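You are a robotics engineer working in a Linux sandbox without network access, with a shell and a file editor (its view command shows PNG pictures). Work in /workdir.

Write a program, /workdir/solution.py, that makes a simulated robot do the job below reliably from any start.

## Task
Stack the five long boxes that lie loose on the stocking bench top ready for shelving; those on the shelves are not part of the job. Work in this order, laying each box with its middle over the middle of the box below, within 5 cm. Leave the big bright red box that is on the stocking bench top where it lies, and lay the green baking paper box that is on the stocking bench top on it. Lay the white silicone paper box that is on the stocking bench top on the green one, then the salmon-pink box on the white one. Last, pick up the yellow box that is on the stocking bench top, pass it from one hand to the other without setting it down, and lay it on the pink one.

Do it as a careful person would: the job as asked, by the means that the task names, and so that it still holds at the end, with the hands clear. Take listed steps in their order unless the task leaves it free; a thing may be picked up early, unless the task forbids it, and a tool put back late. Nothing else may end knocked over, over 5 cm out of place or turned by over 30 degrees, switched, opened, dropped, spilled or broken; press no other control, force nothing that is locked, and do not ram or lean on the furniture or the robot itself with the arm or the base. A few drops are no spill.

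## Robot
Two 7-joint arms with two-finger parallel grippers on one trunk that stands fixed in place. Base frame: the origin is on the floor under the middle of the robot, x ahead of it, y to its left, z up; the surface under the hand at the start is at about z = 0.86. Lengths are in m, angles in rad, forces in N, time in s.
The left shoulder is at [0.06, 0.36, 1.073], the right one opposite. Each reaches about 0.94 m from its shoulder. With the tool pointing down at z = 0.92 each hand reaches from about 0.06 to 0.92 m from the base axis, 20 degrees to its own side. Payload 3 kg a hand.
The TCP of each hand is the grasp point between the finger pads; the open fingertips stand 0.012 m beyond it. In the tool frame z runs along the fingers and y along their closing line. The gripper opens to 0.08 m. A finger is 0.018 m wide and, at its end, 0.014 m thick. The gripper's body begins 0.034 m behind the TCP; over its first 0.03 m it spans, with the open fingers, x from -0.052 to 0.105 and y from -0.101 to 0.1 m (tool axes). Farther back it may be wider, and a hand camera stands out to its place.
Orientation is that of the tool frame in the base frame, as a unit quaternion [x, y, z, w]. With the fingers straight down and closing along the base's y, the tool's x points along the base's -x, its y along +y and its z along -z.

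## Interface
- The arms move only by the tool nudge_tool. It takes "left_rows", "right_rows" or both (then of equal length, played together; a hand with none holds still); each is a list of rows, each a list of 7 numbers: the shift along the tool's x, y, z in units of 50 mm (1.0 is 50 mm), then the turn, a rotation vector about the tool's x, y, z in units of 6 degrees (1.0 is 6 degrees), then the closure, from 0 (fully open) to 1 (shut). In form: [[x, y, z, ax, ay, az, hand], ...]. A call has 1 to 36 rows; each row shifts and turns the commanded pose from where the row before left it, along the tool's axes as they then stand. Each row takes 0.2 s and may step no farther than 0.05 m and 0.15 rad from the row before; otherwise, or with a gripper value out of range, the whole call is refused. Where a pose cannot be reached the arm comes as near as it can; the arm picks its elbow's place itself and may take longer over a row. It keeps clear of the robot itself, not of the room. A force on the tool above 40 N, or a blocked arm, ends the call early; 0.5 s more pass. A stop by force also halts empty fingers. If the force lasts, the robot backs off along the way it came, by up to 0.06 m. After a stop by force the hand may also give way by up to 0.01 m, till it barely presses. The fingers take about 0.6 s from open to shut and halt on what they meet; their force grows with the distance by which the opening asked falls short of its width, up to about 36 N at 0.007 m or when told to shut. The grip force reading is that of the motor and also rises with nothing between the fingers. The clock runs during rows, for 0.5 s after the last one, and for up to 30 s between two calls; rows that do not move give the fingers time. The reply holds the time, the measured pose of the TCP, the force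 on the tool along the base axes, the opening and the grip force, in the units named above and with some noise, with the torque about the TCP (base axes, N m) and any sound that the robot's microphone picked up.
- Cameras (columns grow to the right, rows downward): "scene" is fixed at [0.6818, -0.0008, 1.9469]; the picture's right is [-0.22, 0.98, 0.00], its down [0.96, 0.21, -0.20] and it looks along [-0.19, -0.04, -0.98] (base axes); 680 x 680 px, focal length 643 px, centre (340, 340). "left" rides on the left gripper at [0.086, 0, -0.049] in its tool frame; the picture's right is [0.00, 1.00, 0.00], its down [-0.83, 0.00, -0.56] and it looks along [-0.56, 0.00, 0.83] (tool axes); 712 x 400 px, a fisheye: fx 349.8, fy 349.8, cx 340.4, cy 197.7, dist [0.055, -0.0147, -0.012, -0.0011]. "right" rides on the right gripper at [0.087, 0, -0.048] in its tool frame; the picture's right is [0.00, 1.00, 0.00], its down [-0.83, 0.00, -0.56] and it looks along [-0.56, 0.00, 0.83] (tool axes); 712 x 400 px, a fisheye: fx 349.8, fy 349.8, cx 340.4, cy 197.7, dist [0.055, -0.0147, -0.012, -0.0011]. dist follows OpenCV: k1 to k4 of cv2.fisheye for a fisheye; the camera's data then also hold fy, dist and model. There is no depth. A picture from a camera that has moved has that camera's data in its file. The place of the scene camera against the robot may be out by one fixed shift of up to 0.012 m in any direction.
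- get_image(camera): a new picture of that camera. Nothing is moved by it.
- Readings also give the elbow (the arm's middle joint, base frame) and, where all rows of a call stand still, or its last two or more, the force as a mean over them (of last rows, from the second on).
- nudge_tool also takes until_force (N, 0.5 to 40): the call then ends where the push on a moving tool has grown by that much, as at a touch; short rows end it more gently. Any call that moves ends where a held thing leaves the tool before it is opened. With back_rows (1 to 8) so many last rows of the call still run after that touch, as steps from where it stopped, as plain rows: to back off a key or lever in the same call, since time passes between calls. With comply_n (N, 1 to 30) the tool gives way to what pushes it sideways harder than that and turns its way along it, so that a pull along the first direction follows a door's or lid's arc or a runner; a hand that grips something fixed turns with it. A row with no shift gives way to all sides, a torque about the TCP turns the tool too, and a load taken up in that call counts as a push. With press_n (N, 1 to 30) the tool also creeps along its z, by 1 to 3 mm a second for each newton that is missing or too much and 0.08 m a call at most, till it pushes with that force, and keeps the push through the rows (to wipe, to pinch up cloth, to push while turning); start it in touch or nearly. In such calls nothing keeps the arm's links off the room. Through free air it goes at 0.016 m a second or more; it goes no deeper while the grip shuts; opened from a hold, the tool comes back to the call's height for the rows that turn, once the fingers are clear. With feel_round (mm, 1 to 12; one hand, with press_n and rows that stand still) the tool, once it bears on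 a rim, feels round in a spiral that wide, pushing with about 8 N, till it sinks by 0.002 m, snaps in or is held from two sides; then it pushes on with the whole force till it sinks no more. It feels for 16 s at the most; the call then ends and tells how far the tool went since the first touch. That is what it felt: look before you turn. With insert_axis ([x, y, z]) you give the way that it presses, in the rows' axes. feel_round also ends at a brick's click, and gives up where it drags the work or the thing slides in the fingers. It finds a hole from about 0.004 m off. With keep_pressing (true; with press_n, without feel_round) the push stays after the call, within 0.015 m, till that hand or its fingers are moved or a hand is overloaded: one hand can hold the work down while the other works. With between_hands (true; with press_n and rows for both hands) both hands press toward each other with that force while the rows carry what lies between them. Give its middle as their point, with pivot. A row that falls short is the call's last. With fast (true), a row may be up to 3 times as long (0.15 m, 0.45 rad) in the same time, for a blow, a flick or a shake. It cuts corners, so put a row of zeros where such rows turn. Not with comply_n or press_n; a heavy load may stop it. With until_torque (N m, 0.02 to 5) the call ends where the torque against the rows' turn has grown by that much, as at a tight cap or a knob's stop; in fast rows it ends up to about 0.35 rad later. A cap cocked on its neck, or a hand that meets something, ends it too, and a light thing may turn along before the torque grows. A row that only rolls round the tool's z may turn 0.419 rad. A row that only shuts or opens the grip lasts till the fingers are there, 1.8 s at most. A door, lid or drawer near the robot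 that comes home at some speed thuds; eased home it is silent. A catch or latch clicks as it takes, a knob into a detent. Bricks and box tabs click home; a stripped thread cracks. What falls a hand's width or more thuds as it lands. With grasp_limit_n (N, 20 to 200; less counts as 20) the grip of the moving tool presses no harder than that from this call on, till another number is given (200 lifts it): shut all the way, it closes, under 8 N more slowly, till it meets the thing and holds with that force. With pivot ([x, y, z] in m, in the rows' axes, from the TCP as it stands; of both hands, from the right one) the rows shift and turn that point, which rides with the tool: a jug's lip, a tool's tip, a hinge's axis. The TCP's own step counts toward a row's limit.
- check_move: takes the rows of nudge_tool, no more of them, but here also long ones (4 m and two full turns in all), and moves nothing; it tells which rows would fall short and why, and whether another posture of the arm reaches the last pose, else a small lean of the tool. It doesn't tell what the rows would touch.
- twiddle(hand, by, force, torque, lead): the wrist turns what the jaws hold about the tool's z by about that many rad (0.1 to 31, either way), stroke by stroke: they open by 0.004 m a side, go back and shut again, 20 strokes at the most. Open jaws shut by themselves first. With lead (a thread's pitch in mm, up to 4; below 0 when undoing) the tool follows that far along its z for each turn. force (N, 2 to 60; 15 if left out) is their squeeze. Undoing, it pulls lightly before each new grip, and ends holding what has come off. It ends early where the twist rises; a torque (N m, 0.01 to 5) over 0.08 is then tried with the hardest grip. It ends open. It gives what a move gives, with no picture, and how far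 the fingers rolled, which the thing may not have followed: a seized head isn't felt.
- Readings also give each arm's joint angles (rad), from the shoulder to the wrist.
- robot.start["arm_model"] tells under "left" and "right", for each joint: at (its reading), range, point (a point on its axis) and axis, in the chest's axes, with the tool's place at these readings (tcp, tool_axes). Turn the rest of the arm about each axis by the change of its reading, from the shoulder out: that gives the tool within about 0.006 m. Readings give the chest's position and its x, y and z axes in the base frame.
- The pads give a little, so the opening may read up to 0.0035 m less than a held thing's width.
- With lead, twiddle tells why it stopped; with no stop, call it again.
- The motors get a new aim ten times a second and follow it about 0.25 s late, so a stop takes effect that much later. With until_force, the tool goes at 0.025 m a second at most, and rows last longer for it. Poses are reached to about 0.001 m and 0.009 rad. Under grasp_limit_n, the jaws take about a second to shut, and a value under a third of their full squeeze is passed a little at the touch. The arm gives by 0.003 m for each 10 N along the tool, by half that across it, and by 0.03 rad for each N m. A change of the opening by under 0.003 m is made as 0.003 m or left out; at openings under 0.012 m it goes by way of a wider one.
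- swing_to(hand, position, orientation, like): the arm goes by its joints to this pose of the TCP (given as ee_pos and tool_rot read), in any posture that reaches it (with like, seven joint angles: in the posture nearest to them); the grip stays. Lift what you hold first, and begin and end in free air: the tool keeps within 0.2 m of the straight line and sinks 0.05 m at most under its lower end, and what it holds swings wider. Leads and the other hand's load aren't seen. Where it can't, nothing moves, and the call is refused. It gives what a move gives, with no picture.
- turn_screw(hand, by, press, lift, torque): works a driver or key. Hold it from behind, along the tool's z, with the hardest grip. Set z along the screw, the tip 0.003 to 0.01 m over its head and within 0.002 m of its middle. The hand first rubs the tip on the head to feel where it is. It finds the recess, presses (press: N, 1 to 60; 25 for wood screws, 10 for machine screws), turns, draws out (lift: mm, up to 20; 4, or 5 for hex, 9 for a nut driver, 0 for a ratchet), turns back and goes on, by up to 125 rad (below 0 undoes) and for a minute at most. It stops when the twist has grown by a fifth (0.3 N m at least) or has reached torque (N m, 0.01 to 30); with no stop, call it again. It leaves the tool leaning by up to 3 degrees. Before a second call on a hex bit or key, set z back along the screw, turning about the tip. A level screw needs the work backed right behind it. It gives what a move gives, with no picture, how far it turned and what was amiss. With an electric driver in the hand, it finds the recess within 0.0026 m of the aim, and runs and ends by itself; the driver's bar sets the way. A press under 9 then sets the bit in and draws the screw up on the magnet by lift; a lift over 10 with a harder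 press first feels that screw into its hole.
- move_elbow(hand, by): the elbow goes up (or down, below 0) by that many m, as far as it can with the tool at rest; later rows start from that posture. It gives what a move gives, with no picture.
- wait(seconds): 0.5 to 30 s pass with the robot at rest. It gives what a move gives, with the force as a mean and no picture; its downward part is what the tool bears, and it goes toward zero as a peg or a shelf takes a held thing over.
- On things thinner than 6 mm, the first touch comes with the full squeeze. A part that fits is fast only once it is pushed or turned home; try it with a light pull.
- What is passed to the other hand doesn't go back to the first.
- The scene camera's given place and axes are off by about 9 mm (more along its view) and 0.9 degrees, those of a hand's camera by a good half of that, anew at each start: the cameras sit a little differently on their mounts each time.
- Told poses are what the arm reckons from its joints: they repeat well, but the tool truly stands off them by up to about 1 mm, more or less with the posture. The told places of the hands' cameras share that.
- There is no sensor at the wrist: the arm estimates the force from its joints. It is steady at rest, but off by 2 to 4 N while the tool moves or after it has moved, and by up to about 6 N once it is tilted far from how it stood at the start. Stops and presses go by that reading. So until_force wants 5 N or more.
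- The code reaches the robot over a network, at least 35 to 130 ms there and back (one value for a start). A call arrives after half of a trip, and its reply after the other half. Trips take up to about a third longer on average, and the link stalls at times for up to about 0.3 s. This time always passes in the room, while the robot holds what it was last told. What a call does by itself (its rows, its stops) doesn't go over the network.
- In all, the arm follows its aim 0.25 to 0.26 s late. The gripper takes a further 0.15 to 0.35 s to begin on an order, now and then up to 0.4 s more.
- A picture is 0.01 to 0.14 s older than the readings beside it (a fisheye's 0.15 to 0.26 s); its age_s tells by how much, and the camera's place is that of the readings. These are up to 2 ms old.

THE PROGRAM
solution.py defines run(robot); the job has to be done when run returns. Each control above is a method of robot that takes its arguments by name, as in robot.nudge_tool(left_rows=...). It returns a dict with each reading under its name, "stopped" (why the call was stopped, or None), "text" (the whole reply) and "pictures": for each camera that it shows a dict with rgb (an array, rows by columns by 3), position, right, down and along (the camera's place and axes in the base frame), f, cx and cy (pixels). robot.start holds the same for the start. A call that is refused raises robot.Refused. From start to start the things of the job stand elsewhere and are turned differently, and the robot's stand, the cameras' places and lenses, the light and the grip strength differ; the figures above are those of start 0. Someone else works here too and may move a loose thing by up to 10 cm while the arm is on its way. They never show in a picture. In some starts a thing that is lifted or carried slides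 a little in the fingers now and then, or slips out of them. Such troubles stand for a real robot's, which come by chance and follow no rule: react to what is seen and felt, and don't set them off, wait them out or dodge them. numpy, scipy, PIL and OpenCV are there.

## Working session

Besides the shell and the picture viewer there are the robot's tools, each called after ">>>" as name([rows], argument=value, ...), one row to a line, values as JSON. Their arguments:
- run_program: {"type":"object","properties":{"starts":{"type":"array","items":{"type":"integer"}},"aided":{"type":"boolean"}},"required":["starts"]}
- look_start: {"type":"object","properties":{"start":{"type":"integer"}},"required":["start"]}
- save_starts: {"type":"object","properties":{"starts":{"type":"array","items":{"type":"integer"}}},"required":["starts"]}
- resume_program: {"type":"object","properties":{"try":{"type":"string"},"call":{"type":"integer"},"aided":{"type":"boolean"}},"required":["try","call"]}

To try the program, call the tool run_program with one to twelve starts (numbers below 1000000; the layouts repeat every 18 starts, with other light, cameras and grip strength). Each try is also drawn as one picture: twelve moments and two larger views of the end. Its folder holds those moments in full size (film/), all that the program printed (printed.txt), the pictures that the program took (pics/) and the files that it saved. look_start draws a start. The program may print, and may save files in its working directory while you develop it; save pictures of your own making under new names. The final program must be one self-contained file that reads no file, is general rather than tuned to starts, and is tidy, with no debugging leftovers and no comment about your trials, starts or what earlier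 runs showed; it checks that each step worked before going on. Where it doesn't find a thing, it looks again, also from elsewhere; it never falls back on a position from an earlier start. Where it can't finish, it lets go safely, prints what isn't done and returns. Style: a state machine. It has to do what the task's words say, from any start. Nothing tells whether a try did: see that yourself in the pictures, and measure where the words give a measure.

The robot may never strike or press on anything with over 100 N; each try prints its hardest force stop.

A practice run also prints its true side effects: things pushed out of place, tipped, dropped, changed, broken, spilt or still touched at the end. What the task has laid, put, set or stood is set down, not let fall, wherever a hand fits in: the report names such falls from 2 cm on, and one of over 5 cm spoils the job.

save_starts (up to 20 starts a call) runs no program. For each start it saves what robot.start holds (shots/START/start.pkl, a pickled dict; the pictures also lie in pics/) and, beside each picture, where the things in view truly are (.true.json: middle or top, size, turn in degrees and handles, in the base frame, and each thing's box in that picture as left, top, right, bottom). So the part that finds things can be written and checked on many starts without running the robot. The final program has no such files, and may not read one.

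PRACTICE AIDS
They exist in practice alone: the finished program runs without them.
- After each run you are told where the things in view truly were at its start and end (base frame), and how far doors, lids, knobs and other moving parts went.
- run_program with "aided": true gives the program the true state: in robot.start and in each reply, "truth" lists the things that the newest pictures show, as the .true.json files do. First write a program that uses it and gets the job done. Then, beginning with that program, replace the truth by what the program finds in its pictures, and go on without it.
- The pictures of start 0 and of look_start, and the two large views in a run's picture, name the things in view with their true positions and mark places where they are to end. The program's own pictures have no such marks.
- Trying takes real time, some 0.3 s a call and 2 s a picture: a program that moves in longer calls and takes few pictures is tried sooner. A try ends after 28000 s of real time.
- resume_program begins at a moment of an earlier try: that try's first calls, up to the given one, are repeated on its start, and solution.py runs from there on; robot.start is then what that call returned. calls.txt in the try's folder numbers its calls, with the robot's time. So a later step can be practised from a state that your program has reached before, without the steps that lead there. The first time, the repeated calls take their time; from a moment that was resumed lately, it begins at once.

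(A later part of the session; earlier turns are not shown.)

```bash
cd /workdir; cat src/d_plan.py
```

```text
# ---------------------------------------------------------------- planning

PASS_TILT = 14 * DEG    # both wrists lean outward, so that the fingers can be close together
PASS_DEPTH = 0.018
GIVER_OFFSET = 0.047    # from the middle of the box; much more, and it tips in the fingers
TAKER_OFFSET = 0.041
PASS_FOOT = BENCH_Z + 0.07
CARRY_FOOT = BENCH_Z + 0.045
CLUTTER_TOP = BENCH_Z + 0.10
LAY_HEIGHT = 0.04       # of a box over its goal, as it comes in from the side
SIGHT_HEIGHT = 0.15     # of the TCP over its place on a box, for a look at that box
AWKWARD = 4.5           # the cost from which a grip is better avoided


@dataclass(frozen=True)
class Grip:
    """How a hand takes a box from above, with its fingers on the long sides."""
    way: int            # whether the hand's camera lies along the box's axis (1) or against it (-1)
    offset: float       # of the fingers from the box's middle, towards the camera
    depth: float        # of the TCP under the box's top
    opening: float      # of the fingers before they shut
    tilt: float = 0.0   # of the wrist towards the camera
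    lean: float = 0.0   # of the wrist across the box; the box follows as the fingers shut

    def tool(self, box):
        axes = turn([self.lean, 0, 0]) @ np.diag([self.way, -self.way, -1]) @ turn([0, -self.tilt, 0])
        return box @ Frame(np.array([self.way * self.offset, 0, box.half[2] - self.depth]), axes)

    def shut(self):
        return replace(self, lean=0.0)

    @property
    def cost(self):
        return (30 * abs(self.offset) + 100 * (0.023 - self.depth) + 60 * (FULL_OPENING - self.opening)
                + 5 * abs(self.tilt) + 14 * abs(self.lean))


@dataclass(frozen=True)
class Press:
    """How a hand sets its fingertips on a box's top, one behind the other, to draw it over the bench."""
    way: int            # on which side of the box the hand's camera lies
    offset: float       # of the fingers from the box's middle
    tilt: float         # of the wrist towards the camera
    opening: float = FULL_OPENING

    def tool(self, box):
        axes = turn(self.way * 90 * DEG * UP) @ DOWN @ turn([0, -self.tilt, 0])
        fingertip = np.array([0.009, 0, 0.012])
        return box @ Frame(np.array([self.offset, 0, box.half[2]]) - axes @ fingertip, axes)

    @property
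    def cost(self):
        return 20 * abs(self.offset) + 2 * self.tilt


def grips(name, giving=False):
    """The ways to take a box, the most secure first."""
    openings = (FULL_OPENING, SIZES[name][1] + 0.012)
    leans = np.array([0, -5, 5, -11, 11]) * DEG
    if giving:
        ways = product((1, -1), [GIVER_OFFSET], [PASS_DEPTH], openings, [PASS_TILT], leans[:3])
    else:
        offsets = (0, -0.02, 0.02, -0.038, 0.038)
        ways = [*product((1, -1), offsets, (0.023, 0.019, 0.015), openings, [0], leans),
                *product((1, -1), offsets, [0.018], openings, (-8 * DEG, 8 * DEG), [0])]
    return sorted((Grip(*way) for way in ways), key=lambda grip: grip.cost)


def taker_grip(giver_grip):
    return Grip(-giver_grip.way, TAKER_OFFSET, PASS_DEPTH, FULL_OPENING, PASS_TILT)


@dataclass
class Errand:
    """One box to be taken somewhere."""
    name: str
    hand: str
    grip: object  # a Grip, or a Press
    goal: Box
    cost: float
    stacking: bool = False
    meeting: Box = None  # where it is passed to the other hand, if it is


def cheapest(errands):
    return min((errand for errand in errands if errand.cost < np.inf), key=lambda errand: errand.cost, default=None)


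def stack_of(boxes):
    """The boxes that lie as they should, from the bottom up."""
    stack = [boxes["red"]]
    for name in ORDER[1:]:
        if name not in boxes or not stack[-1].bears_squarely(boxes[name]):
            break
        stack.append(boxes[name])
    return stack


def stages(boxes, name):
    """How the other boxes lie now, and after each one is stacked, till it is this box's turn."""
    future, stack = dict(boxes), stack_of(boxes)
    layouts = [apart_from(future, name)]
    for index in range(len(stack), ORDER.index(name)):
        future[ORDER[index]] = future[ORDER[index - 1]].carrying(ORDER[index])
        layouts.append(apart_from(future, name))
    return layouts


def apart_from(boxes, *names):
    return [box for name, box in boxes.items() if name not in names]


def overhead(hand, tool, boxes, back=0.0):
    """An upright pose well above the tool's and clear of the boxes, for a look from close by."""
    pose = upright_tool(tool.centre + SIGHT_HEIGHT * UP, tool.yaw).shifted([back, 0, 0, 0, 0, 0])
    while clearance(hand_points(hand, within_reach(hand, pose), FULL_OPENING), boxes) < 0.025:
        pose = pose.moved(0.02 * UP)
    return within_reach(hand, pose)


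def swept_parts(hand, tool, held):
    """Points of the hand, and of the box in it if there is one."""
    return [hand_points(hand, tool, FULL_OPENING)] + ([(tool @ held).underside()] if held else [])


class Planner:
    """Chooses the next errand, and the ways that the hands go."""

    def __init__(self, bench):
        self.bench = bench
        self.failed = []   # poses of the tool that did not work out
        self.taker = None  # the hand to which the last box has been passed

    def pose_cost(self, hand, tool, opening, obstacles, gap_needed=0.005):
        spare = min(reach_left(hand, tool), reach_left(hand, tool.moved(0.03 * UP)))
        if spare < 0.008 or abs(wrist_twist(hand, tool)[1]) > 140 * DEG:
            return np.inf
        points = hand_points(hand, tool, opening)
        gap = min(clearance(points, obstacles), self.bench.off_carton(points) + 0.003) - gap_needed
        if gap < 0:
            return np.inf
        low = points[points[:, 2] < CLUTTER_TOP]
        return (2 * ramp(gap, 0.012, 0) + ramp(spare, 0.035, 0.008) + 0.15 * self.bench.cluttered(low).sum()
                + 0.3 * abs(wrap(tool.yaw - HANDS[hand] * 90 * DEG))
                + 2 * sum(tool.near(failed, 0.012, 4 * DEG) for failed in self.failed))

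    def take_cost(self, box, obstacles, hands=HANDS, limit=np.inf):
        """The cost of the best grip on the box; infinite if there is none under the limit."""
        best = limit
        for grip, hand in product(grips(box.name), hands):
            if grip.cost >= best:
                break
            best = min(best, grip.cost + self.pose_cost(hand, grip.tool(box), grip.opening, obstacles))
        return best if best < limit and not any(box.bears(other) for other in obstacles) else np.inf

    def best_end(self, hand, grip, start, goal, obstacles):
        """Which way round the hand lays the box at the goal, and at what cost."""
        yaw = pose_numbers(hand, grip.tool(start))[3]
        options = []
        for end in (goal, goal.reversed()):
            tool = grip.shut().tool(end)
            swing = abs(pose_numbers(hand, tool)[3] - yaw)
            options.append((self.pose_cost(hand, tool, grip.opening, obstacles) + 0.4 * swing, end))
        return min(options, key=lambda option: option[0])

    def carry(self, box, goal, obstacles, hands):
        """The best errand that takes the box to the goal in one hand, or None."""
        best, best_cost = None, np.inf
        for hand in hands:
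            if min(reach_left(hand, upright_tool(end.centre, 0)) for end in (box, goal)) < -0.08:
                continue
            for grip in grips(box.name):
                if grip.cost >= best_cost:
                    break
                cost = grip.cost + self.pose_cost(hand, grip.tool(box), grip.opening, obstacles)
                if cost < best_cost:
                    end_cost, end = self.best_end(hand, grip, box, goal, obstacles)
                    if cost + end_cost < best_cost:
                        best_cost = cost + end_cost
                        best = Errand(box.name, hand, grip, end, best_cost)
        return best

    def meeting_place(self, box, goal, obstacles):
        """A place low over the bare bench where both hands can hold the box, lying along y."""
        grip = Grip(1, GIVER_OFFSET, PASS_DEPTH, FULL_OPENING, PASS_TILT)
        options = []
        for xy in grid(np.arange(0.38, 0.68, 0.03), np.arange(-0.2, 0.36, 0.04)):
            place = Box.flat(box.name, xy, 90 * DEG, PASS_FOOT)
            cost = (np.linalg.norm(xy - box.centre[:2]) + np.linalg.norm(xy - goal.centre[:2]) + abs(xy[1])
                    + 2 * ramp(self.bench.inland(place.centre), 0.12, 0.02)
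                    + ramp(self.bench.room(place.underside()).min(), 0.03, 0)
                    + 2 * ramp(min(other.beside(place.underside()).min() for other in obstacles), 0.10, 0))
            options.append((cost, place))
        for _, place in sorted(options, key=lambda option: option[0]):
            right = taker_grip(grip).tool(place)
            tools = (("left", grip.tool(place)), ("right", right), ("right", right.moved([0, -0.08, 0.1])))
            if clearance(place.underside(), obstacles) > 0.03 and all(
                    self.pose_cost(hand, tool, FULL_OPENING, obstacles, 0.025) < np.inf for hand, tool in tools):
                return place
        return None

    def hand_over(self, box, goal, obstacles):
        """The best errand that takes the box to the goal through both hands, or None."""
        place = self.meeting_place(box, goal, obstacles)
        errands = []
        for hand, grip in product(HANDS, grips(box.name, giving=True) if place else ()):
            meeting = place if grip.way == HANDS[hand] else place.reversed()
            cost = grip.cost + self.pose_cost(hand, grip.tool(box), grip.opening, obstacles)
            swing = pose_numbers(hand, grip.tool(box))[3] - pose_numbers(hand, grip.tool(meeting))[3]
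            end_cost, end = self.best_end(other_hand(hand), taker_grip(grip), meeting, goal, obstacles)
            errands.append(Errand(box.name, hand, grip, end, cost + 0.4 * abs(swing) + end_cost, meeting=meeting))
        return cheapest(errands)

    def stacking(self, box, goal, obstacles):
        """The best errand that lays the box on the stack, or None. A passed box stays with its taker."""
        if box.name != ORDER[-1]:
            errand = self.carry(box, goal, obstacles, HANDS)
        elif self.taker and self.take_cost(box, obstacles, [self.taker]) < np.inf:
            errand = self.carry(box, goal, obstacles, [self.taker])
        else:
            errand = self.hand_over(box, goal, obstacles)
        return errand and replace(errand, stacking=True)

    def free_spots(self, box, obstacles, stack):
        """Places on the bare bench for the box, clear of the stack at its full height; the best first."""
        tower = Box.flat("red", stack.centre, stack.yaw, BENCH_Z + 0.25)
        places = grid(np.arange(0.36, 0.88, 0.02), np.arange(-0.7, 0.5, 0.02), [BENCH_Z])
        spots = []
        for yaw in np.arange(0, 180, 15) * DEG:
            shape = Box.flat(box.name, (0, 0), yaw)
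            feet = places[:, None] + shape.underside() * [1, 1, 0]
            jaws = places[:, None] + grid([-0.03, 0.03], np.linspace(-0.1, 0.1, 5), [0]) @ shape.axes.T
            room = self.bench.room(feet).min(1)
            gap = np.min([other.beside(feet).min(1) for other in obstacles], axis=0)
            head_room = tower.beside(jaws).min(1)
            costs = (np.linalg.norm(places[:, :2] - box.centre[:2], axis=1)
                     + 0.5 * np.linalg.norm(places[:, :2] - stack.centre[:2], axis=1)
                     + 0.15 * abs(wrap(yaw - box.yaw, np.pi)) + 0.1 * abs(wrap(yaw - stack.yaw, np.pi))
                     + 0.15 * (ramp(room, 0.05, 0.015) + ramp(gap, 0.08, 0.035) + ramp(head_room, 0.05, 0.015)
                               + ramp(self.bench.inland(places), 0.12, 0.04)))
            good = (room > 0.015) & (gap > 0.035) & (head_room > 0.015)
            spots += [(cost, place, yaw) for cost, place in zip(costs[good], places[good])]
        spots.sort(key=lambda spot: spot[0])
        return (Box.flat(box.name, place, yaw) for _, place, yaw in spots)

    def set_aside(self, box, boxes):
        """An errand that lays the box where it is in no one's way and can be stacked from, or None."""
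        obstacles = apart_from(boxes, box.name)
        pile = [boxes["red"]]
        for name in ORDER[1:ORDER.index(box.name) + 1]:
            pile.append(pile[-1].carrying(name))
        goal = pile.pop()
        movers = [hand for hand in HANDS if self.take_cost(box, obstacles, [hand]) < np.inf]
        pickers = [hand for hand in HANDS if self.take_cost(goal, pile, [hand]) < np.inf]
        if box.name == ORDER[-1] and self.taker in movers:
            movers = pickers = [self.taker]
        elif box.name == ORDER[-1]:
            pickers = [other_hand(hand) for hand in pickers]
        for spot in self.free_spots(box, obstacles, boxes["red"]) if movers and pickers else ():
            if max(self.take_cost(spot, obstacles, movers, 1.0), self.take_cost(spot, obstacles + pile, pickers, 1.0)) < 1:
                errand = self.carry(box, spot, obstacles, movers)
                if errand:
                    return errand
        return None

    def pull_clear(self, box, boxes):
        """An errand that draws a box which lies too close to another to where it can be taken, or None."""
        obstacles = apart_from(boxes, box.name)
        if box.foot > BENCH_Z + 0.008 or box.slope > 3 * DEG or any(box.bears(other) for other in obstacles):
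            return None
        presses = [Press(*way) for way in product((1, -1), (0, -0.05, 0.05), np.array([0, 15, 28]) * DEG)]
        starts = [(press.cost + self.pose_cost(hand, press.tool(box), press.opening, obstacles), hand, press)
                  for hand, press in product(HANDS, presses)]
        starts = sorted((start for start in starts if start[0] < np.inf), key=lambda start: start[0])[:8]

        def gaps(place):
            return np.array([other.beside(place.underside()).min() for other in obstacles])

        errands, least_gaps = [], np.minimum(gaps(box) - 0.002, 0.01)
        least_room = min(self.bench.room(box.underside()).min() - 0.001, 0.008)
        for heading in np.arange(0, 360, 30) * DEG:
            movers = starts
            for distance in np.arange(0.02, 0.21, 0.02):
                goal = box.shifted([distance * np.cos(heading), distance * np.sin(heading), 0, 0, 0, 0])
                movers = [(cost, hand, press) for cost, hand, press in movers
                          if self.pose_cost(hand, press.tool(goal), press.opening, obstacles) < np.inf]
                if (not movers or (gaps(goal) < least_gaps).any() or self.bench.inland(goal.centre) < 0.045
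                        or self.bench.room(goal.underside()).min() < least_room):
                    break
                cost, hand, press = movers[0]
                errands.append(Errand(box.name, hand, press, goal,
                                      cost + 15 * distance + self.take_cost(goal, obstacles, limit=3.0)))
        return cheapest(errands)

    def free_up(self, box, boxes):
        """An errand after which the box is easier to take, or None."""
        if self.take_cost(box, apart_from(boxes, box.name)) < AWKWARD + 1:
            return self.set_aside(box, boxes) or self.pull_clear(box, boxes)
        return self.pull_clear(box, boxes) or self.set_aside(box, boxes)

    def next_errand(self, boxes):
        """The next box onto the stack; or first, whatever has to be moved for that. None if stuck."""
        stack = stack_of(boxes)
        box = boxes[ORDER[len(stack)]]
        obstacles = apart_from(boxes, box.name)
        loose = [other for other in obstacles if other not in stack]
        on_top = [other for other in loose if any(below.bears(other) for below in (box, *stack))]
        if on_top:
            return self.set_aside(max(on_top, key=lambda other: other.top), boxes)
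        for other in loose:
            costs = [self.take_cost(other, layout) for layout in stages(boxes, other.name)]
            if costs[-1] >= max(AWKWARD, costs[0] + 1) and costs[0] <= min(costs):
                errand = self.free_up(other, boxes)
                if errand:
                    return errand
        errand = self.take_cost(box, obstacles) > AWKWARD + 1 and self.pull_clear(box, boxes)
        errand = errand or self.stacking(box, stack[-1].carrying(box.name), obstacles) or self.free_up(box, boxes)
        if errand:
            return errand
        for other in loose:
            if self.take_cost(box, apart_from(boxes, box.name, other.name)) < np.inf:
                return self.free_up(other, boxes)
        return self.set_aside(stack[-1], boxes) if len(stack) > 1 else None

    def route(self, hand, start, goal, obstacles, held=None):
        """Poses from start to goal: straight as seen from above, or bent to keep off the carton."""
        ends = np.array([pose_numbers(hand, start), pose_numbers(hand, goal)])
        length = np.linalg.norm(ends[1, :2] - ends[0, :2]) + 0.2 * abs(ends[1, 3] - ends[0, 3])
        marks = np.linspace(0, length, int(length / 0.012) + 2)
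        options = []
        for bend in (0.0, 0.06, 0.12, 0.18):
            numbers = np.linspace(*ends, len(marks))
            numbers[:, 0] -= np.minimum(bend, np.minimum(marks, length - marks))
            poses = self.lifted(hand, numbers, marks, obstacles, held)
            gaps = [self.bench.off_carton(part) for pose in poses for part in swept_parts(hand, pose, held)]
            options.append((np.sum(ramp(np.array(gaps), 0.035, -0.035) ** 2) + bend, poses))
            if min(gaps) > 0.035:
                break
        return min(options, key=lambda option: option[0])[1] + [goal]

    def lifted(self, hand, numbers, marks, obstacles, held):
        """The poses along a way, as high as it takes. A held box goes no higher than that."""
        if held is not None:
            numbers[:, 2] = BENCH_Z
        gap = 0.03 if held is not None else 0.04
        for _ in range(2):
            needed = []
            for pose in (within_reach(hand, numbers_pose(row)) for row in numbers):
                points = np.vstack(swept_parts(hand, pose, held))
                lifts = [0.0, CARRY_FOOT - points[:, 2].min(), *(CLUTTER_TOP - points[self.bench.cluttered(points), 2])]
                for box in obstacles:
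                    lifts.extend(LAY_HEIGHT - box.above(points[box.beside(points) < gap]))
                needed.append(pose.centre[2] + max(lifts))
            numbers[:, 2] = np.max(needed - 3 * np.abs(marks[:, None] - marks), axis=1)
        return [within_reach(hand, numbers_pose(row)) for row in numbers]

    def side_step(self, hand, held, start, goal, obstacles):
        """A pose beside the stack, in which the scene camera sees both the stack and the held box."""
        options = []
        for side in (-0.16, -0.13, 0.13, 0.16):
            place = goal.shifted([0, side, 0, 0, 0, 0]).moved(LAY_HEIGHT * UP)
            tool = place @ held.inverse()
            beneath = [box for box in obstacles if box.foot < BENCH_Z + 0.03]
            cost = (np.linalg.norm(place.centre[:2] - start.centre[:2]) - 2 * abs(side)
                    + 0.5 * (goal.local(start.centre)[1] * side < -0.008)
                    + 0.6 * ramp(self.bench.inland(place.centre), 0.06, 0.0)
                    + 0.3 * ramp(min(box.beside(place.underside()).min() for box in beneath), 0.02, 0)
                    + 0.6 * self.bench.cluttered(place.underside()).any()
                    + 3 * ramp(self.bench.off_carton(np.vstack(swept_parts(hand, tool, held))), 0.05, 0.01)
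                    + 5 * max(0.0, 0.02 - reach_left(hand, tool)))
            options.append((cost, within_reach(hand, tool, 0.015)))
        return min(options, key=lambda option: option[0])[1]
```

```bash
cd /workdir; cat src/e_job.py
```

```text
# ---------------------------------------------------------------- the job

MAX_SETBACKS = 14
MAX_STEPS = 250
CARRY_STEP = 0.035   # m in a row, with a box in the hand
PULL_FORCE = 8       # N on a box's top, to draw it over the bench
NEAREST_SIGHT = 0.021  # a hand's camera makes nothing of a face that is closer than this
LOOKOUTS = {"right": ((0.50, -0.50), (0.70, -0.55), (0.50, -0.80), (0.60, -0.20)),
            "left": ((0.50, 0.50), (0.68, 0.50), (0.50, 0.75), (0.60, 0.20))}


class State(Enum):
    SURVEY = auto()   # look over the whole bench
    PLAN = auto()     # choose the next errand
    SIGHT = auto()    # look at the box from close by
    PULL = auto()     # draw it clear of its neighbour
    GRASP = auto()    # take it and lift it
    PASS = auto()     # pass it to the other hand
    AIM = auto()      # bring it beside the stack and look at both
    LAY = auto()      # set it down and let go
    VERIFY = auto()   # see that it lies as it should
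    RECOVER = auto()  # get the hands free after a setback
    DONE = auto()
    GIVE_UP = auto()


class Job:
    """The state machine. Each state's method does its step, checks it and names the next state."""

    def __init__(self, robot):
        self.arms = Arms(robot)
        self.first_views = [self.arms.view(hand, robot.start) for hand in HANDS]
        self.planner = None
        self.boxes = {}         # where the boxes lie, but for a held one
        self.first_places = {}  # where they lay at first
        self.untouched = set()  # the names of those that still lie there
        self.outlines = []      # all that the cameras have seen of them there
        self.errand = None
        self.hand = None        # the hand at work
        self.held = None        # the box in that hand, in the tool's axes
        self.dropped = None     # the name of a box that was last known to be in a hand
        self.doubted = None     # a box's place that the last look before a grasp did not bear out
        self.survey_due = True
        self.setbacks = 0

    def run(self):
        steps = {State.SURVEY: self.survey, State.PLAN: self.plan, State.SIGHT: self.sight,
                 State.PULL: self.pull, State.GRASP: self.grasp, State.PASS: self.pass_over,
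                 State.AIM: self.aim, State.LAY: self.lay, State.VERIFY: self.verify,
                 State.RECOVER: self.recover}
        state = State.SURVEY
        for _ in range(MAX_STEPS):
            try:
                state = steps[state]()
            except Setback as setback:
                print(f"Setback in {state.name.lower()}: {setback}")
                self.setbacks += 1
                state = State.RECOVER if self.setbacks < MAX_SETBACKS else State.GIVE_UP
            if state in (State.DONE, State.GIVE_UP):
                break
        if state is State.DONE:
            print("The five boxes are stacked.")
        else:
            self.give_up()

    # ---- moving

    def travel(self, hand, goal):
        """Take a hand, and the box in it if there is one, to a pose by a clear way."""
        held = self.held if hand == self.hand else None
        start = self.arms.aims[hand]
        if self.planner:
            poses = self.planner.route(hand, start, goal, self.boxes.values(), held)
        else:
            poses = [start.moved(max(0.0, goal.centre[2] - 0.1 - start.centre[2]) * UP), goal]
        self.arms.move(hand, poses, CARRY_STEP if held else 0.045)
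        if held:
            self.check_hold()

    def park(self, *hands):
        for hand in hands:
            if not self.arms.tool(hand).near(parking(hand), 0.02, 5 * DEG):
                self.travel(hand, parking(hand))

    def descend(self, tool, height):
        """Bring the hand at work over the pose, and then straight down to that height above it."""
        hand = self.hand
        if abs(self.arms.opening(hand) - self.errand.grip.opening) > 0.004:
            self.arms.set_opening(hand, self.errand.grip.opening)
        rise = self.arms.aims[hand].centre[2] - tool.centre[2]
        self.arms.move(hand, [within_reach(hand, tool.moved(lift * UP), 0.003) for lift in (rise, height)], 0.03)

    def withdraw(self, hand, opening=FULL_OPENING, outward=0.0):
        """Open the fingers and lift them clear of the box between them."""
        self.arms.set_opening(hand, opening)
        tool = self.arms.aims[hand]
        self.arms.move(hand, [within_reach(hand, tool.moved(0.05 * UP + outward * tool.axes[:, 0]), 0.003)], 0.02)

    def let_go(self, box):
        self.boxes[box.name] = box
        self.held = self.dropped = None
        self.withdraw(self.hand, FULL_OPENING if self.errand.stacking else self.errand.grip.opening)

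    def check_hold(self):
        if not self.arms.holds(self.hand, self.held.name):
            raise Setback(f"the {self.held.name} box is no longer in the fingers")

    def held_box(self):
        return self.arms.tool(self.hand) @ self.held

    # ---- finding the boxes

    def in_the_way(self, name):
        """The boxes that may hide this one."""
        held = [self.held_box()] if self.held and self.held.name != name else []
        return apart_from(self.boxes, name) + held

    def is_covered(self, box):
        return any(box.bears(other) and abs(wrap(box.yaw - other.yaw, np.pi)) < 20 * DEG
                   for other in self.boxes.values())

    def settled(self, found):
        """The fit, made again lying flat if the box is as good as level on the bench or on another."""
        box, others = found.box, self.in_the_way(found.box.name)
        floors = [BENCH_Z] + [other.top for other in others if other.beside(box.centre) < 0.005]
        floor = min(floors, key=lambda level: abs(level - box.foot))
        sunken = box.corners()[:, 2].min() < BENCH_Z - 0.012
        if not sunken and (abs(floor - box.foot) > 0.016 or box.slope > 3 * DEG):
            return found
        views = [outline.view for outline in found.outlines]
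        return fit(Box.flat(box.name, box.centre, box.yaw, floor), views, LYING, others)

    def find_again(self, view, box, radius=0.13):
        """The fit of a box at or near its known place and at the same height, or None."""
        others = self.in_the_way(box.name)
        aslant = box.slope > 3 * DEG
        found = fit(box, [view], ANYHOW if aslant else LYING, others)
        if found.sides > 30 and found.support > (0.7 if aslant else 0.88):
            return found
        if aslant:
            return None
        found, merit = find(view, box, radius, 45 * DEG, LYING, others)
        return found if merit > 0.15 and found.support > 0.65 else None

    def find_anywhere(self, view, name):
        guess = Box.flat(name, (0.6, -0.08), 0.0)
        found, merit = find(view, guess, 0.7, 90 * DEG, LEVEL, self.in_the_way(name))
        return self.settled(found) if merit > 0.2 else None

    def find_close_up(self, view, box):
        """The fit of a box under the hand's camera; aslant or at another height only if that is clear."""
        best = self.find_again(view, box)
        needed = best.support + 0.15 if best else 0.65
        for rise in (0.0, 0.03, 0.06, -0.03):
            if needed < 1 and box.foot + rise > BENCH_Z - 0.01:
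                guess = Box.flat(box.name, box.centre, box.yaw, box.foot + rise)
                free, merit = find(view, guess, 0.13, 45 * DEG, ANYHOW, self.in_the_way(box.name))
                free = merit > 0.15 and self.settled(free)
                if free and free.support > needed:
                    best, needed = free, free.support
        return best

    def looked_twice(self, box):
        """Whether the box was doubted at this place before, and has been sighted there again since."""
        before, self.doubted = self.doubted, box
        return before is not None and before.name == box.name and before.near(box, 0.006, 1.5 * DEG)

    def notice_moves(self, view, skip=None):
        """Follow the boxes that the view shows to have been moved. Returns their names."""
        moved = []
        for name, box in list(self.boxes.items()):
            if name == skip or self.is_covered(box):
                continue
            found = self.find_again(view, box)
            if found and not found.box.near(box, 0.015, 3 * DEG) and found.ends >= 4 and found.support > 0.8:
                self.relocate(found.box)
                moved.append(name)
        return moved

    def relocate(self, box):
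        """Note a box's new place; the boxes that it covered are taken to have gone with it."""
        before = self.boxes[box.name]
        beneath = [other for other in self.boxes.values() if other.bears(before) and self.is_covered(other)]
        for other in beneath:
            self.boxes[other.name] = box @ before.inverse() @ other
        self.boxes[box.name] = box
        self.untouched.discard(box.name)

    def stack_has_moved(self, scene):
        """Follow the box that the held one is to lie on. Returns whether it has been moved."""
        below = self.boxes[ORDER[ORDER.index(self.held.name) - 1]]
        if below.name in self.notice_moves(scene):
            return True
        share = scene.colour_share(below, self.in_the_way(below.name))
        if share is not None and share < 0.1 and not self.find_again(scene, below, 0.01):
            raise Setback(f"the {below.name} box is no longer on top of the stack")
        return False

    def recount_stack(self, view, pile):
        """Find the top of what was stacked, and keep the boxes under it. Returns whether it was found."""
        for height in reversed(range(len(pile))):
            guess = pile[height]
            found, merit = find(view, guess, 0.15, 90 * DEG, LYING)
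            if merit < 0.15:
                continue
            in_place = found.box.near(guess, 0.015, 3 * DEG) or found.box.reversed().near(guess, 0.015, 3 * DEG)
            on_bench = Box.flat(guess.name, guess.centre, guess.yaw)
            if in_place or not height or merit > find(view, on_bench, 0.3, 90 * DEG, LYING)[1]:
                self.boxes = {box.name: box for box in pile[:height + 1]}
                if guess.name == self.dropped or not height:
                    self.boxes[guess.name] = found.box
                elif not in_place and self.find_again(view, pile[height - 1], 0.01):
                    self.boxes[guess.name] = found.box
                elif not in_place:
                    self.relocate(found.box)
                return True
        return False

    def calibrate(self, views, radius):
        """Fit the cameras' errors and the boxes' first places to each other, with these views added."""
        count = len(self.outlines)
        for view in views:
            seen = dict(self.boxes)
            for _ in range(2):
                fits = []
                for name in sorted(self.untouched):
                    found, merit = find(view, seen[name], radius, 4 * DEG, LEVEL, apart_from(seen, name))
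                    if merit > 0.15 and found.support > 0.6 and found.box.near(self.boxes[name], 1.5 * radius, 4 * DEG):
                        seen[name] = found.box
                        fits.append(found)
            self.outlines += [found.outlines[0] for found in fits]
        if len(self.outlines) > count:
            self.first_places, _ = adjust(self.first_places, self.outlines, 2 * LYING, list(self.arms.cameras.values()))
            self.boxes.update((name, self.first_places[name]) for name in self.untouched)

    # ---- seeing a held box

    def between_fingers(self, box, shift_back=0.0):
        """The box put square and midway between the fingers of the hand at work, in that tool's axes."""
        held = self.arms.tool(self.hand).inverse() @ box.shifted([-shift_back, 0, 0, 0, 0, 0])
        across = np.array([0.0, np.sign(held.axes[1, 1]), 0.0])
        along = held.axes[:, 0] * [1, 0, 1] / np.linalg.norm(held.axes[::2, 0])
        axes = np.column_stack([along, across, np.cross(along, across)])
        return replace(held, centre=held.centre * [1, 0, 1], axes=axes)

    def sense_sag(self):
        """See from the hand at work how far the box has sunk and tipped in its fingers."""
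        view, guess = self.arms.look(self.hand), self.held_box()
        if guess.local(view.frame()[0])[2] - guess.half[2] > NEAREST_SIGHT:
            found = fit_held(guess, self.arms.tool(self.hand).centre, view)
            if found.support > 0.75 and found.sides >= 12:
                self.held = self.between_fingers(found.box, guess.local(found.box.centre)[0])

    def sense_shift(self, scene):
        """See in the scene how far the box has slid along between the fingers."""
        box = self.held_box()
        others = self.in_the_way(box.name)
        (match, score), = search(scene, box, 0.13, 0.0, others)
        along, across, _ = box.local(match.centre)
        if score > 0.1 and abs(across) < 0.02:
            found = fit(box.shifted([along, 0, 0, 0, 0, 0]), [scene], LYING * [1, 0.2, 0, 0, 0, 0.2], others)
            if found.ends >= 4 and found.support > 0.6:
                self.held = self.between_fingers(found.box)

    def watch_hold(self):
        """See from the free hand how the box sits in the other. Returns whether it was seen."""
        self.check_hold()
        view = self.arms.look(other_hand(self.hand))
        found = fit(self.held_box(), [view], HELD, reaches=(0.02, 0.01, 0.005, 0.003))
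        if found.support > 0.6:
            self.held = self.between_fingers(found.box)
        return found.support > 0.6

    # ---- the states

    def survey(self):
        self.park(*HANDS)
        scene = self.arms.look("scene")
        pile = stack_of(self.boxes) if "red" in self.boxes else []
        if pile and ORDER[len(pile):len(pile) + 1] == (self.dropped,):
            pile.append(pile[-1].carrying(self.dropped))
        if not self.recount_stack(scene, pile) and pile:
            hand = max(HANDS, key=lambda hand: reach_left(hand, upright_tool(pile[-1].centre, 0)))
            yaw = parking(hand).yaw + wrap(pile[-1].yaw - parking(hand).yaw, np.pi)
            self.travel(hand, overhead(hand, upright_tool(pile[-1].centre + 0.03 * UP, yaw), pile))
            view = self.arms.look(hand)
            self.park(hand)
            if not self.recount_stack(view, pile):
                self.boxes = {}
        self.dropped = None
        for name in ("red", "green", "yellow", "pink", "white"):
            found = None if name in self.boxes else self.find_anywhere(scene, name)
            if found:
                self.boxes[name] = found.box
        if not self.planner and self.boxes:
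            self.first_places = {name: Box.flat(name, box.centre, box.yaw) for name, box in self.boxes.items()}
            self.untouched = set(self.boxes)
            self.calibrate([scene, *self.first_views, *map(self.arms.look, HANDS)], 0.06)
            self.planner = Planner(Bench(scene, self.boxes.values()))
        for hand, places in LOOKOUTS.items():
            for xy in places:
                missing = [name for name in ORDER if name not in self.boxes]
                if missing:
                    self.travel(hand, within_reach(hand, upright_tool([*xy, 1.2], parking(hand).yaw)))
                    view = self.arms.look(hand)
                    for found in filter(None, (self.find_anywhere(view, name) for name in missing)):
                        self.boxes[found.box.name] = found.box
            self.park(hand)
        self.survey_due = False
        return State.PLAN

    def plan(self):
        if self.survey_due:
            return State.SURVEY
        if "red" not in self.boxes or not self.planner:
            raise Setback("the red box is not to be seen")
        height = len(stack_of(self.boxes))
        if height == len(ORDER):
            return State.DONE
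        if ORDER[height] not in self.boxes:
            raise Setback(f"the {ORDER[height]} box is not to be seen")
        self.errand = self.planner.next_errand(self.boxes)
        if not self.errand:
            raise Setback(f"there is no way to take the {ORDER[height]} box")
        self.hand = self.errand.hand
        return State.SIGHT

    def sight(self):
        hand, box = self.hand, self.boxes[self.errand.name]
        self.park(other_hand(hand))
        for back in (0.0, -0.08, 0.15):
            self.travel(hand, overhead(hand, self.errand.grip.tool(box), self.boxes.values(), back))
            view = self.arms.look(hand)
            self.calibrate([view], 0.01)
            found = self.find_close_up(view, self.boxes[box.name])
            if found and found.ends >= 4:
                self.boxes[box.name] = found.box
                self.untouched.discard(box.name)
                if self.notice_moves(view, box.name) or not found.box.near(box, 0.01, 2.5 * DEG):
                    return State.PLAN
                return State.PULL if isinstance(self.errand.grip, Press) else State.GRASP
        raise Setback(f"the {box.name} box is not where it was")

    def pull(self):
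        hand, box, goal = self.hand, self.boxes[self.errand.name], self.errand.goal
        tool = self.errand.grip.tool(box)
        self.descend(tool, 0.015)
        if not self.arms.touch_down(hand, tool):
            self.planner.failed.append(tool)
            raise Setback(f"the fingertips did not come to rest on the {box.name} box")
        shift = (goal.centre - box.centre) * [1, 1, 0]
        stopped = self.arms.follow(hand, [self.arms.aims[hand].moved(shift)], 0.006, press_n=PULL_FORCE)
        if stopped:
            raise Setback(f"the {box.name} box would not be drawn aside: {stopped}")
        self.let_go(box.moved(shift))
        return State.VERIFY

    def grasp(self):
        hand, grip, box = self.hand, self.errand.grip, self.boxes[self.errand.name]
        tool = grip.tool(box)
        self.descend(tool, grip.depth + 0.03)
        found = self.find_close_up(self.arms.look(hand), box)
        in_place = found and found.box.near(box, 0.03, 2.5 * DEG) and abs(box.local(found.box.centre)[1]) < 0.007
        if not in_place and not self.looked_twice(box):
            return State.SIGHT
        if not self.arms.ease_to(hand, tool):
            self.planner.failed.append(tool)
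            raise Setback(f"the hand met something on its way down to the {box.name} box")
        self.arms.set_opening(hand, 0.0)
        if not self.arms.holds(hand, box.name):
            raise Setback(f"the fingers did not shut on the {box.name} box")
        if box.name == ORDER[-1] and hand != self.planner.taker:
            self.planner.taker = None
        expected = grip.shut().tool(box).inverse() @ self.boxes.pop(box.name)
        self.held, self.dropped = expected, box.name
        self.arms.move(hand, [within_reach(hand, tool.moved(0.03 * UP), 0.003)], 0.012)
        self.check_hold()
        scene = self.arms.look("scene")
        self.sense_sag()
        self.sense_shift(scene)
        self.notice_moves(scene)
        if not self.held.near(expected, 0.03, 6 * DEG):
            self.arms.touch_down(hand, tool)
            self.let_go(self.held_box())
            raise Setback(f"the {box.name} box sat badly in the fingers")
        return State.PASS if self.errand.meeting else State.AIM if self.errand.stacking else State.LAY

    def pass_over(self):
        giver, taker, name = self.hand, other_hand(self.hand), self.errand.name
        grip, outward = taker_grip(self.errand.grip), np.array([0.0, HANDS[taker], 0.0])
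        self.travel(giver, self.errand.meeting @ self.held.inverse())
        self.arms.set_opening(taker, grip.opening)
        self.travel(taker, grip.tool(self.held_box()).moved(0.1 * UP + 0.08 * outward))
        if not self.watch_hold():
            raise Setback(f"the {taker} hand does not see the {name} box in the {giver} one")
        box, giving = self.held_box(), self.arms.tool(giver)
        grip = replace(grip, offset=GIVER_OFFSET + TAKER_OFFSET + grip.way * box.local(giving.centre)[0])
        if grip.offset > TAKER_OFFSET + 0.016:
            raise Setback(f"the {name} box has slid too far to be passed")
        tool = grip.tool(box)
        self.arms.move(taker, [tool.moved(0.045 * UP + away * outward) for away in (0.04, 0.018)], 0.025)
        self.check_hold()
        if not self.arms.ease_to(taker, tool):
            raise Setback(f"the {taker} hand met something on its way to the {name} box")
        self.arms.set_opening(taker, SIZES[name][1] + 0.009)
        self.check_hold()
        self.arms.swap_grips(giver, taker)
        if not self.arms.holds(taker, name):
            raise Setback(f"the {taker} hand did not get hold of the {name} box")
        self.hand = taker
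        self.held = self.between_fingers(box)
        self.withdraw(giver, outward=0.02)
        self.check_hold()
        self.planner.taker = taker
        self.arms.move(giver, [within_reach(giver, giving.moved(0.1 * UP - 0.08 * outward))])
        self.watch_hold()
        self.park(giver)
        self.check_hold()
        return State.AIM

    def aim(self):
        errand = self.errand
        for _ in range(3):
            goal = self.boxes[ORDER[ORDER.index(errand.name) - 1]].carrying(errand.name)
            errand.goal = goal if abs(wrap(goal.yaw - errand.goal.yaw)) < 90 * DEG else goal.reversed()
            self.travel(self.hand, self.planner.side_step(self.hand, self.held, self.held_box(), errand.goal,
                                                          list(self.boxes.values())))
            scene = self.arms.look("scene")
            self.sense_sag()
            self.sense_shift(scene)
            if not self.stack_has_moved(scene):
                return State.LAY
        raise Setback("the stack does not stay in its place")

    def lay(self):
        hand, goal = self.hand, self.errand.goal
        self.travel(hand, within_reach(hand, (goal @ self.held.inverse()).moved(LAY_HEIGHT * UP), 0.003))
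        self.sense_sag()
        tool = goal @ self.held.inverse()
        self.arms.move(hand, [tool.moved(0.015 * UP)], 0.012)
        self.check_hold()
        at_rest = self.arms.touch_down(hand, tool)
        self.check_hold()
        if not at_rest:
            raise Setback(f"the {goal.name} box did not come to rest where it should")
        if self.errand.stacking and self.stack_has_moved(self.arms.look("scene")):
            self.arms.move(hand, [within_reach(hand, tool.moved(LAY_HEIGHT * UP), 0.003)], 0.012)
            return State.AIM
        self.let_go(goal)
        return State.VERIFY

    def verify(self):
        hand, box = self.hand, self.boxes[self.errand.name]
        self.travel(hand, overhead(hand, upright_tool(box.centre, self.arms.tool(hand).yaw), self.boxes.values()))
        view, others = self.arms.look(hand), self.in_the_way(box.name)
        found = fit(box, [view], LYING, others)
        as_laid = found.support > 0.4 and found.box.near(box, 0.012, 2 * DEG) and (view.colour_share(box, others) or 0) > 0.5
        if found.support > 0.85 or not as_laid:
            found = self.find_close_up(view, box)
            if not found or abs(found.box.foot - box.foot) > 0.012:
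                raise Setback(f"the {box.name} box does not lie where it was laid")
            self.boxes[box.name] = found.box
        self.survey_due |= self.errand.stacking and box.name == ORDER[-1]
        return State.PLAN

    def recover(self):
        self.survey_due = True
        self.untouched.clear()
        if self.held and not self.arms.holds(self.hand, self.held.name):
            self.held = None
        for hand in HANDS:
            if not (self.held and hand == self.hand) and self.arms.tool(hand).centre[2] < parking(hand).centre[2] - 0.01:
                self.withdraw(hand, outward=0.02 if self.held else 0.0)
        if not self.held:
            return State.SURVEY
        self.park(other_hand(self.hand))
        obstacles = list(self.boxes.values())
        for spot in self.planner.free_spots(self.held_box(), obstacles, self.boxes["red"]):
            for goal in sorted((spot, spot.reversed()), key=lambda end: abs(wrap(end.yaw - self.held_box().yaw))):
                if self.planner.pose_cost(self.hand, goal @ self.held.inverse(), FULL_OPENING, obstacles) < 1.5:
                    self.errand = replace(self.errand, goal=goal, stacking=False, meeting=None)
                    return State.LAY
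        return State.GIVE_UP

    def give_up(self):
        """Set down what is held, clear the hands and say what is left to do."""
        with suppress(Setback):
            if self.recover() is State.LAY:
                self.lay()
        with suppress(Setback):
            if self.held:
                self.arms.touch_down(self.hand, self.arms.tool(self.hand).moved((BENCH_Z - self.held_box().foot) * UP))
                self.let_go(self.held_box())
        for hand in HANDS:
            with suppress(Setback):
                self.park(hand)
        height = len(stack_of(self.boxes)) if "red" in self.boxes else 1
        print("Not done. Not seen to be stacked:", ", ".join(ORDER[height:]) or "the last look at the stack failed")


def run(robot):
    Job(robot).run()
```

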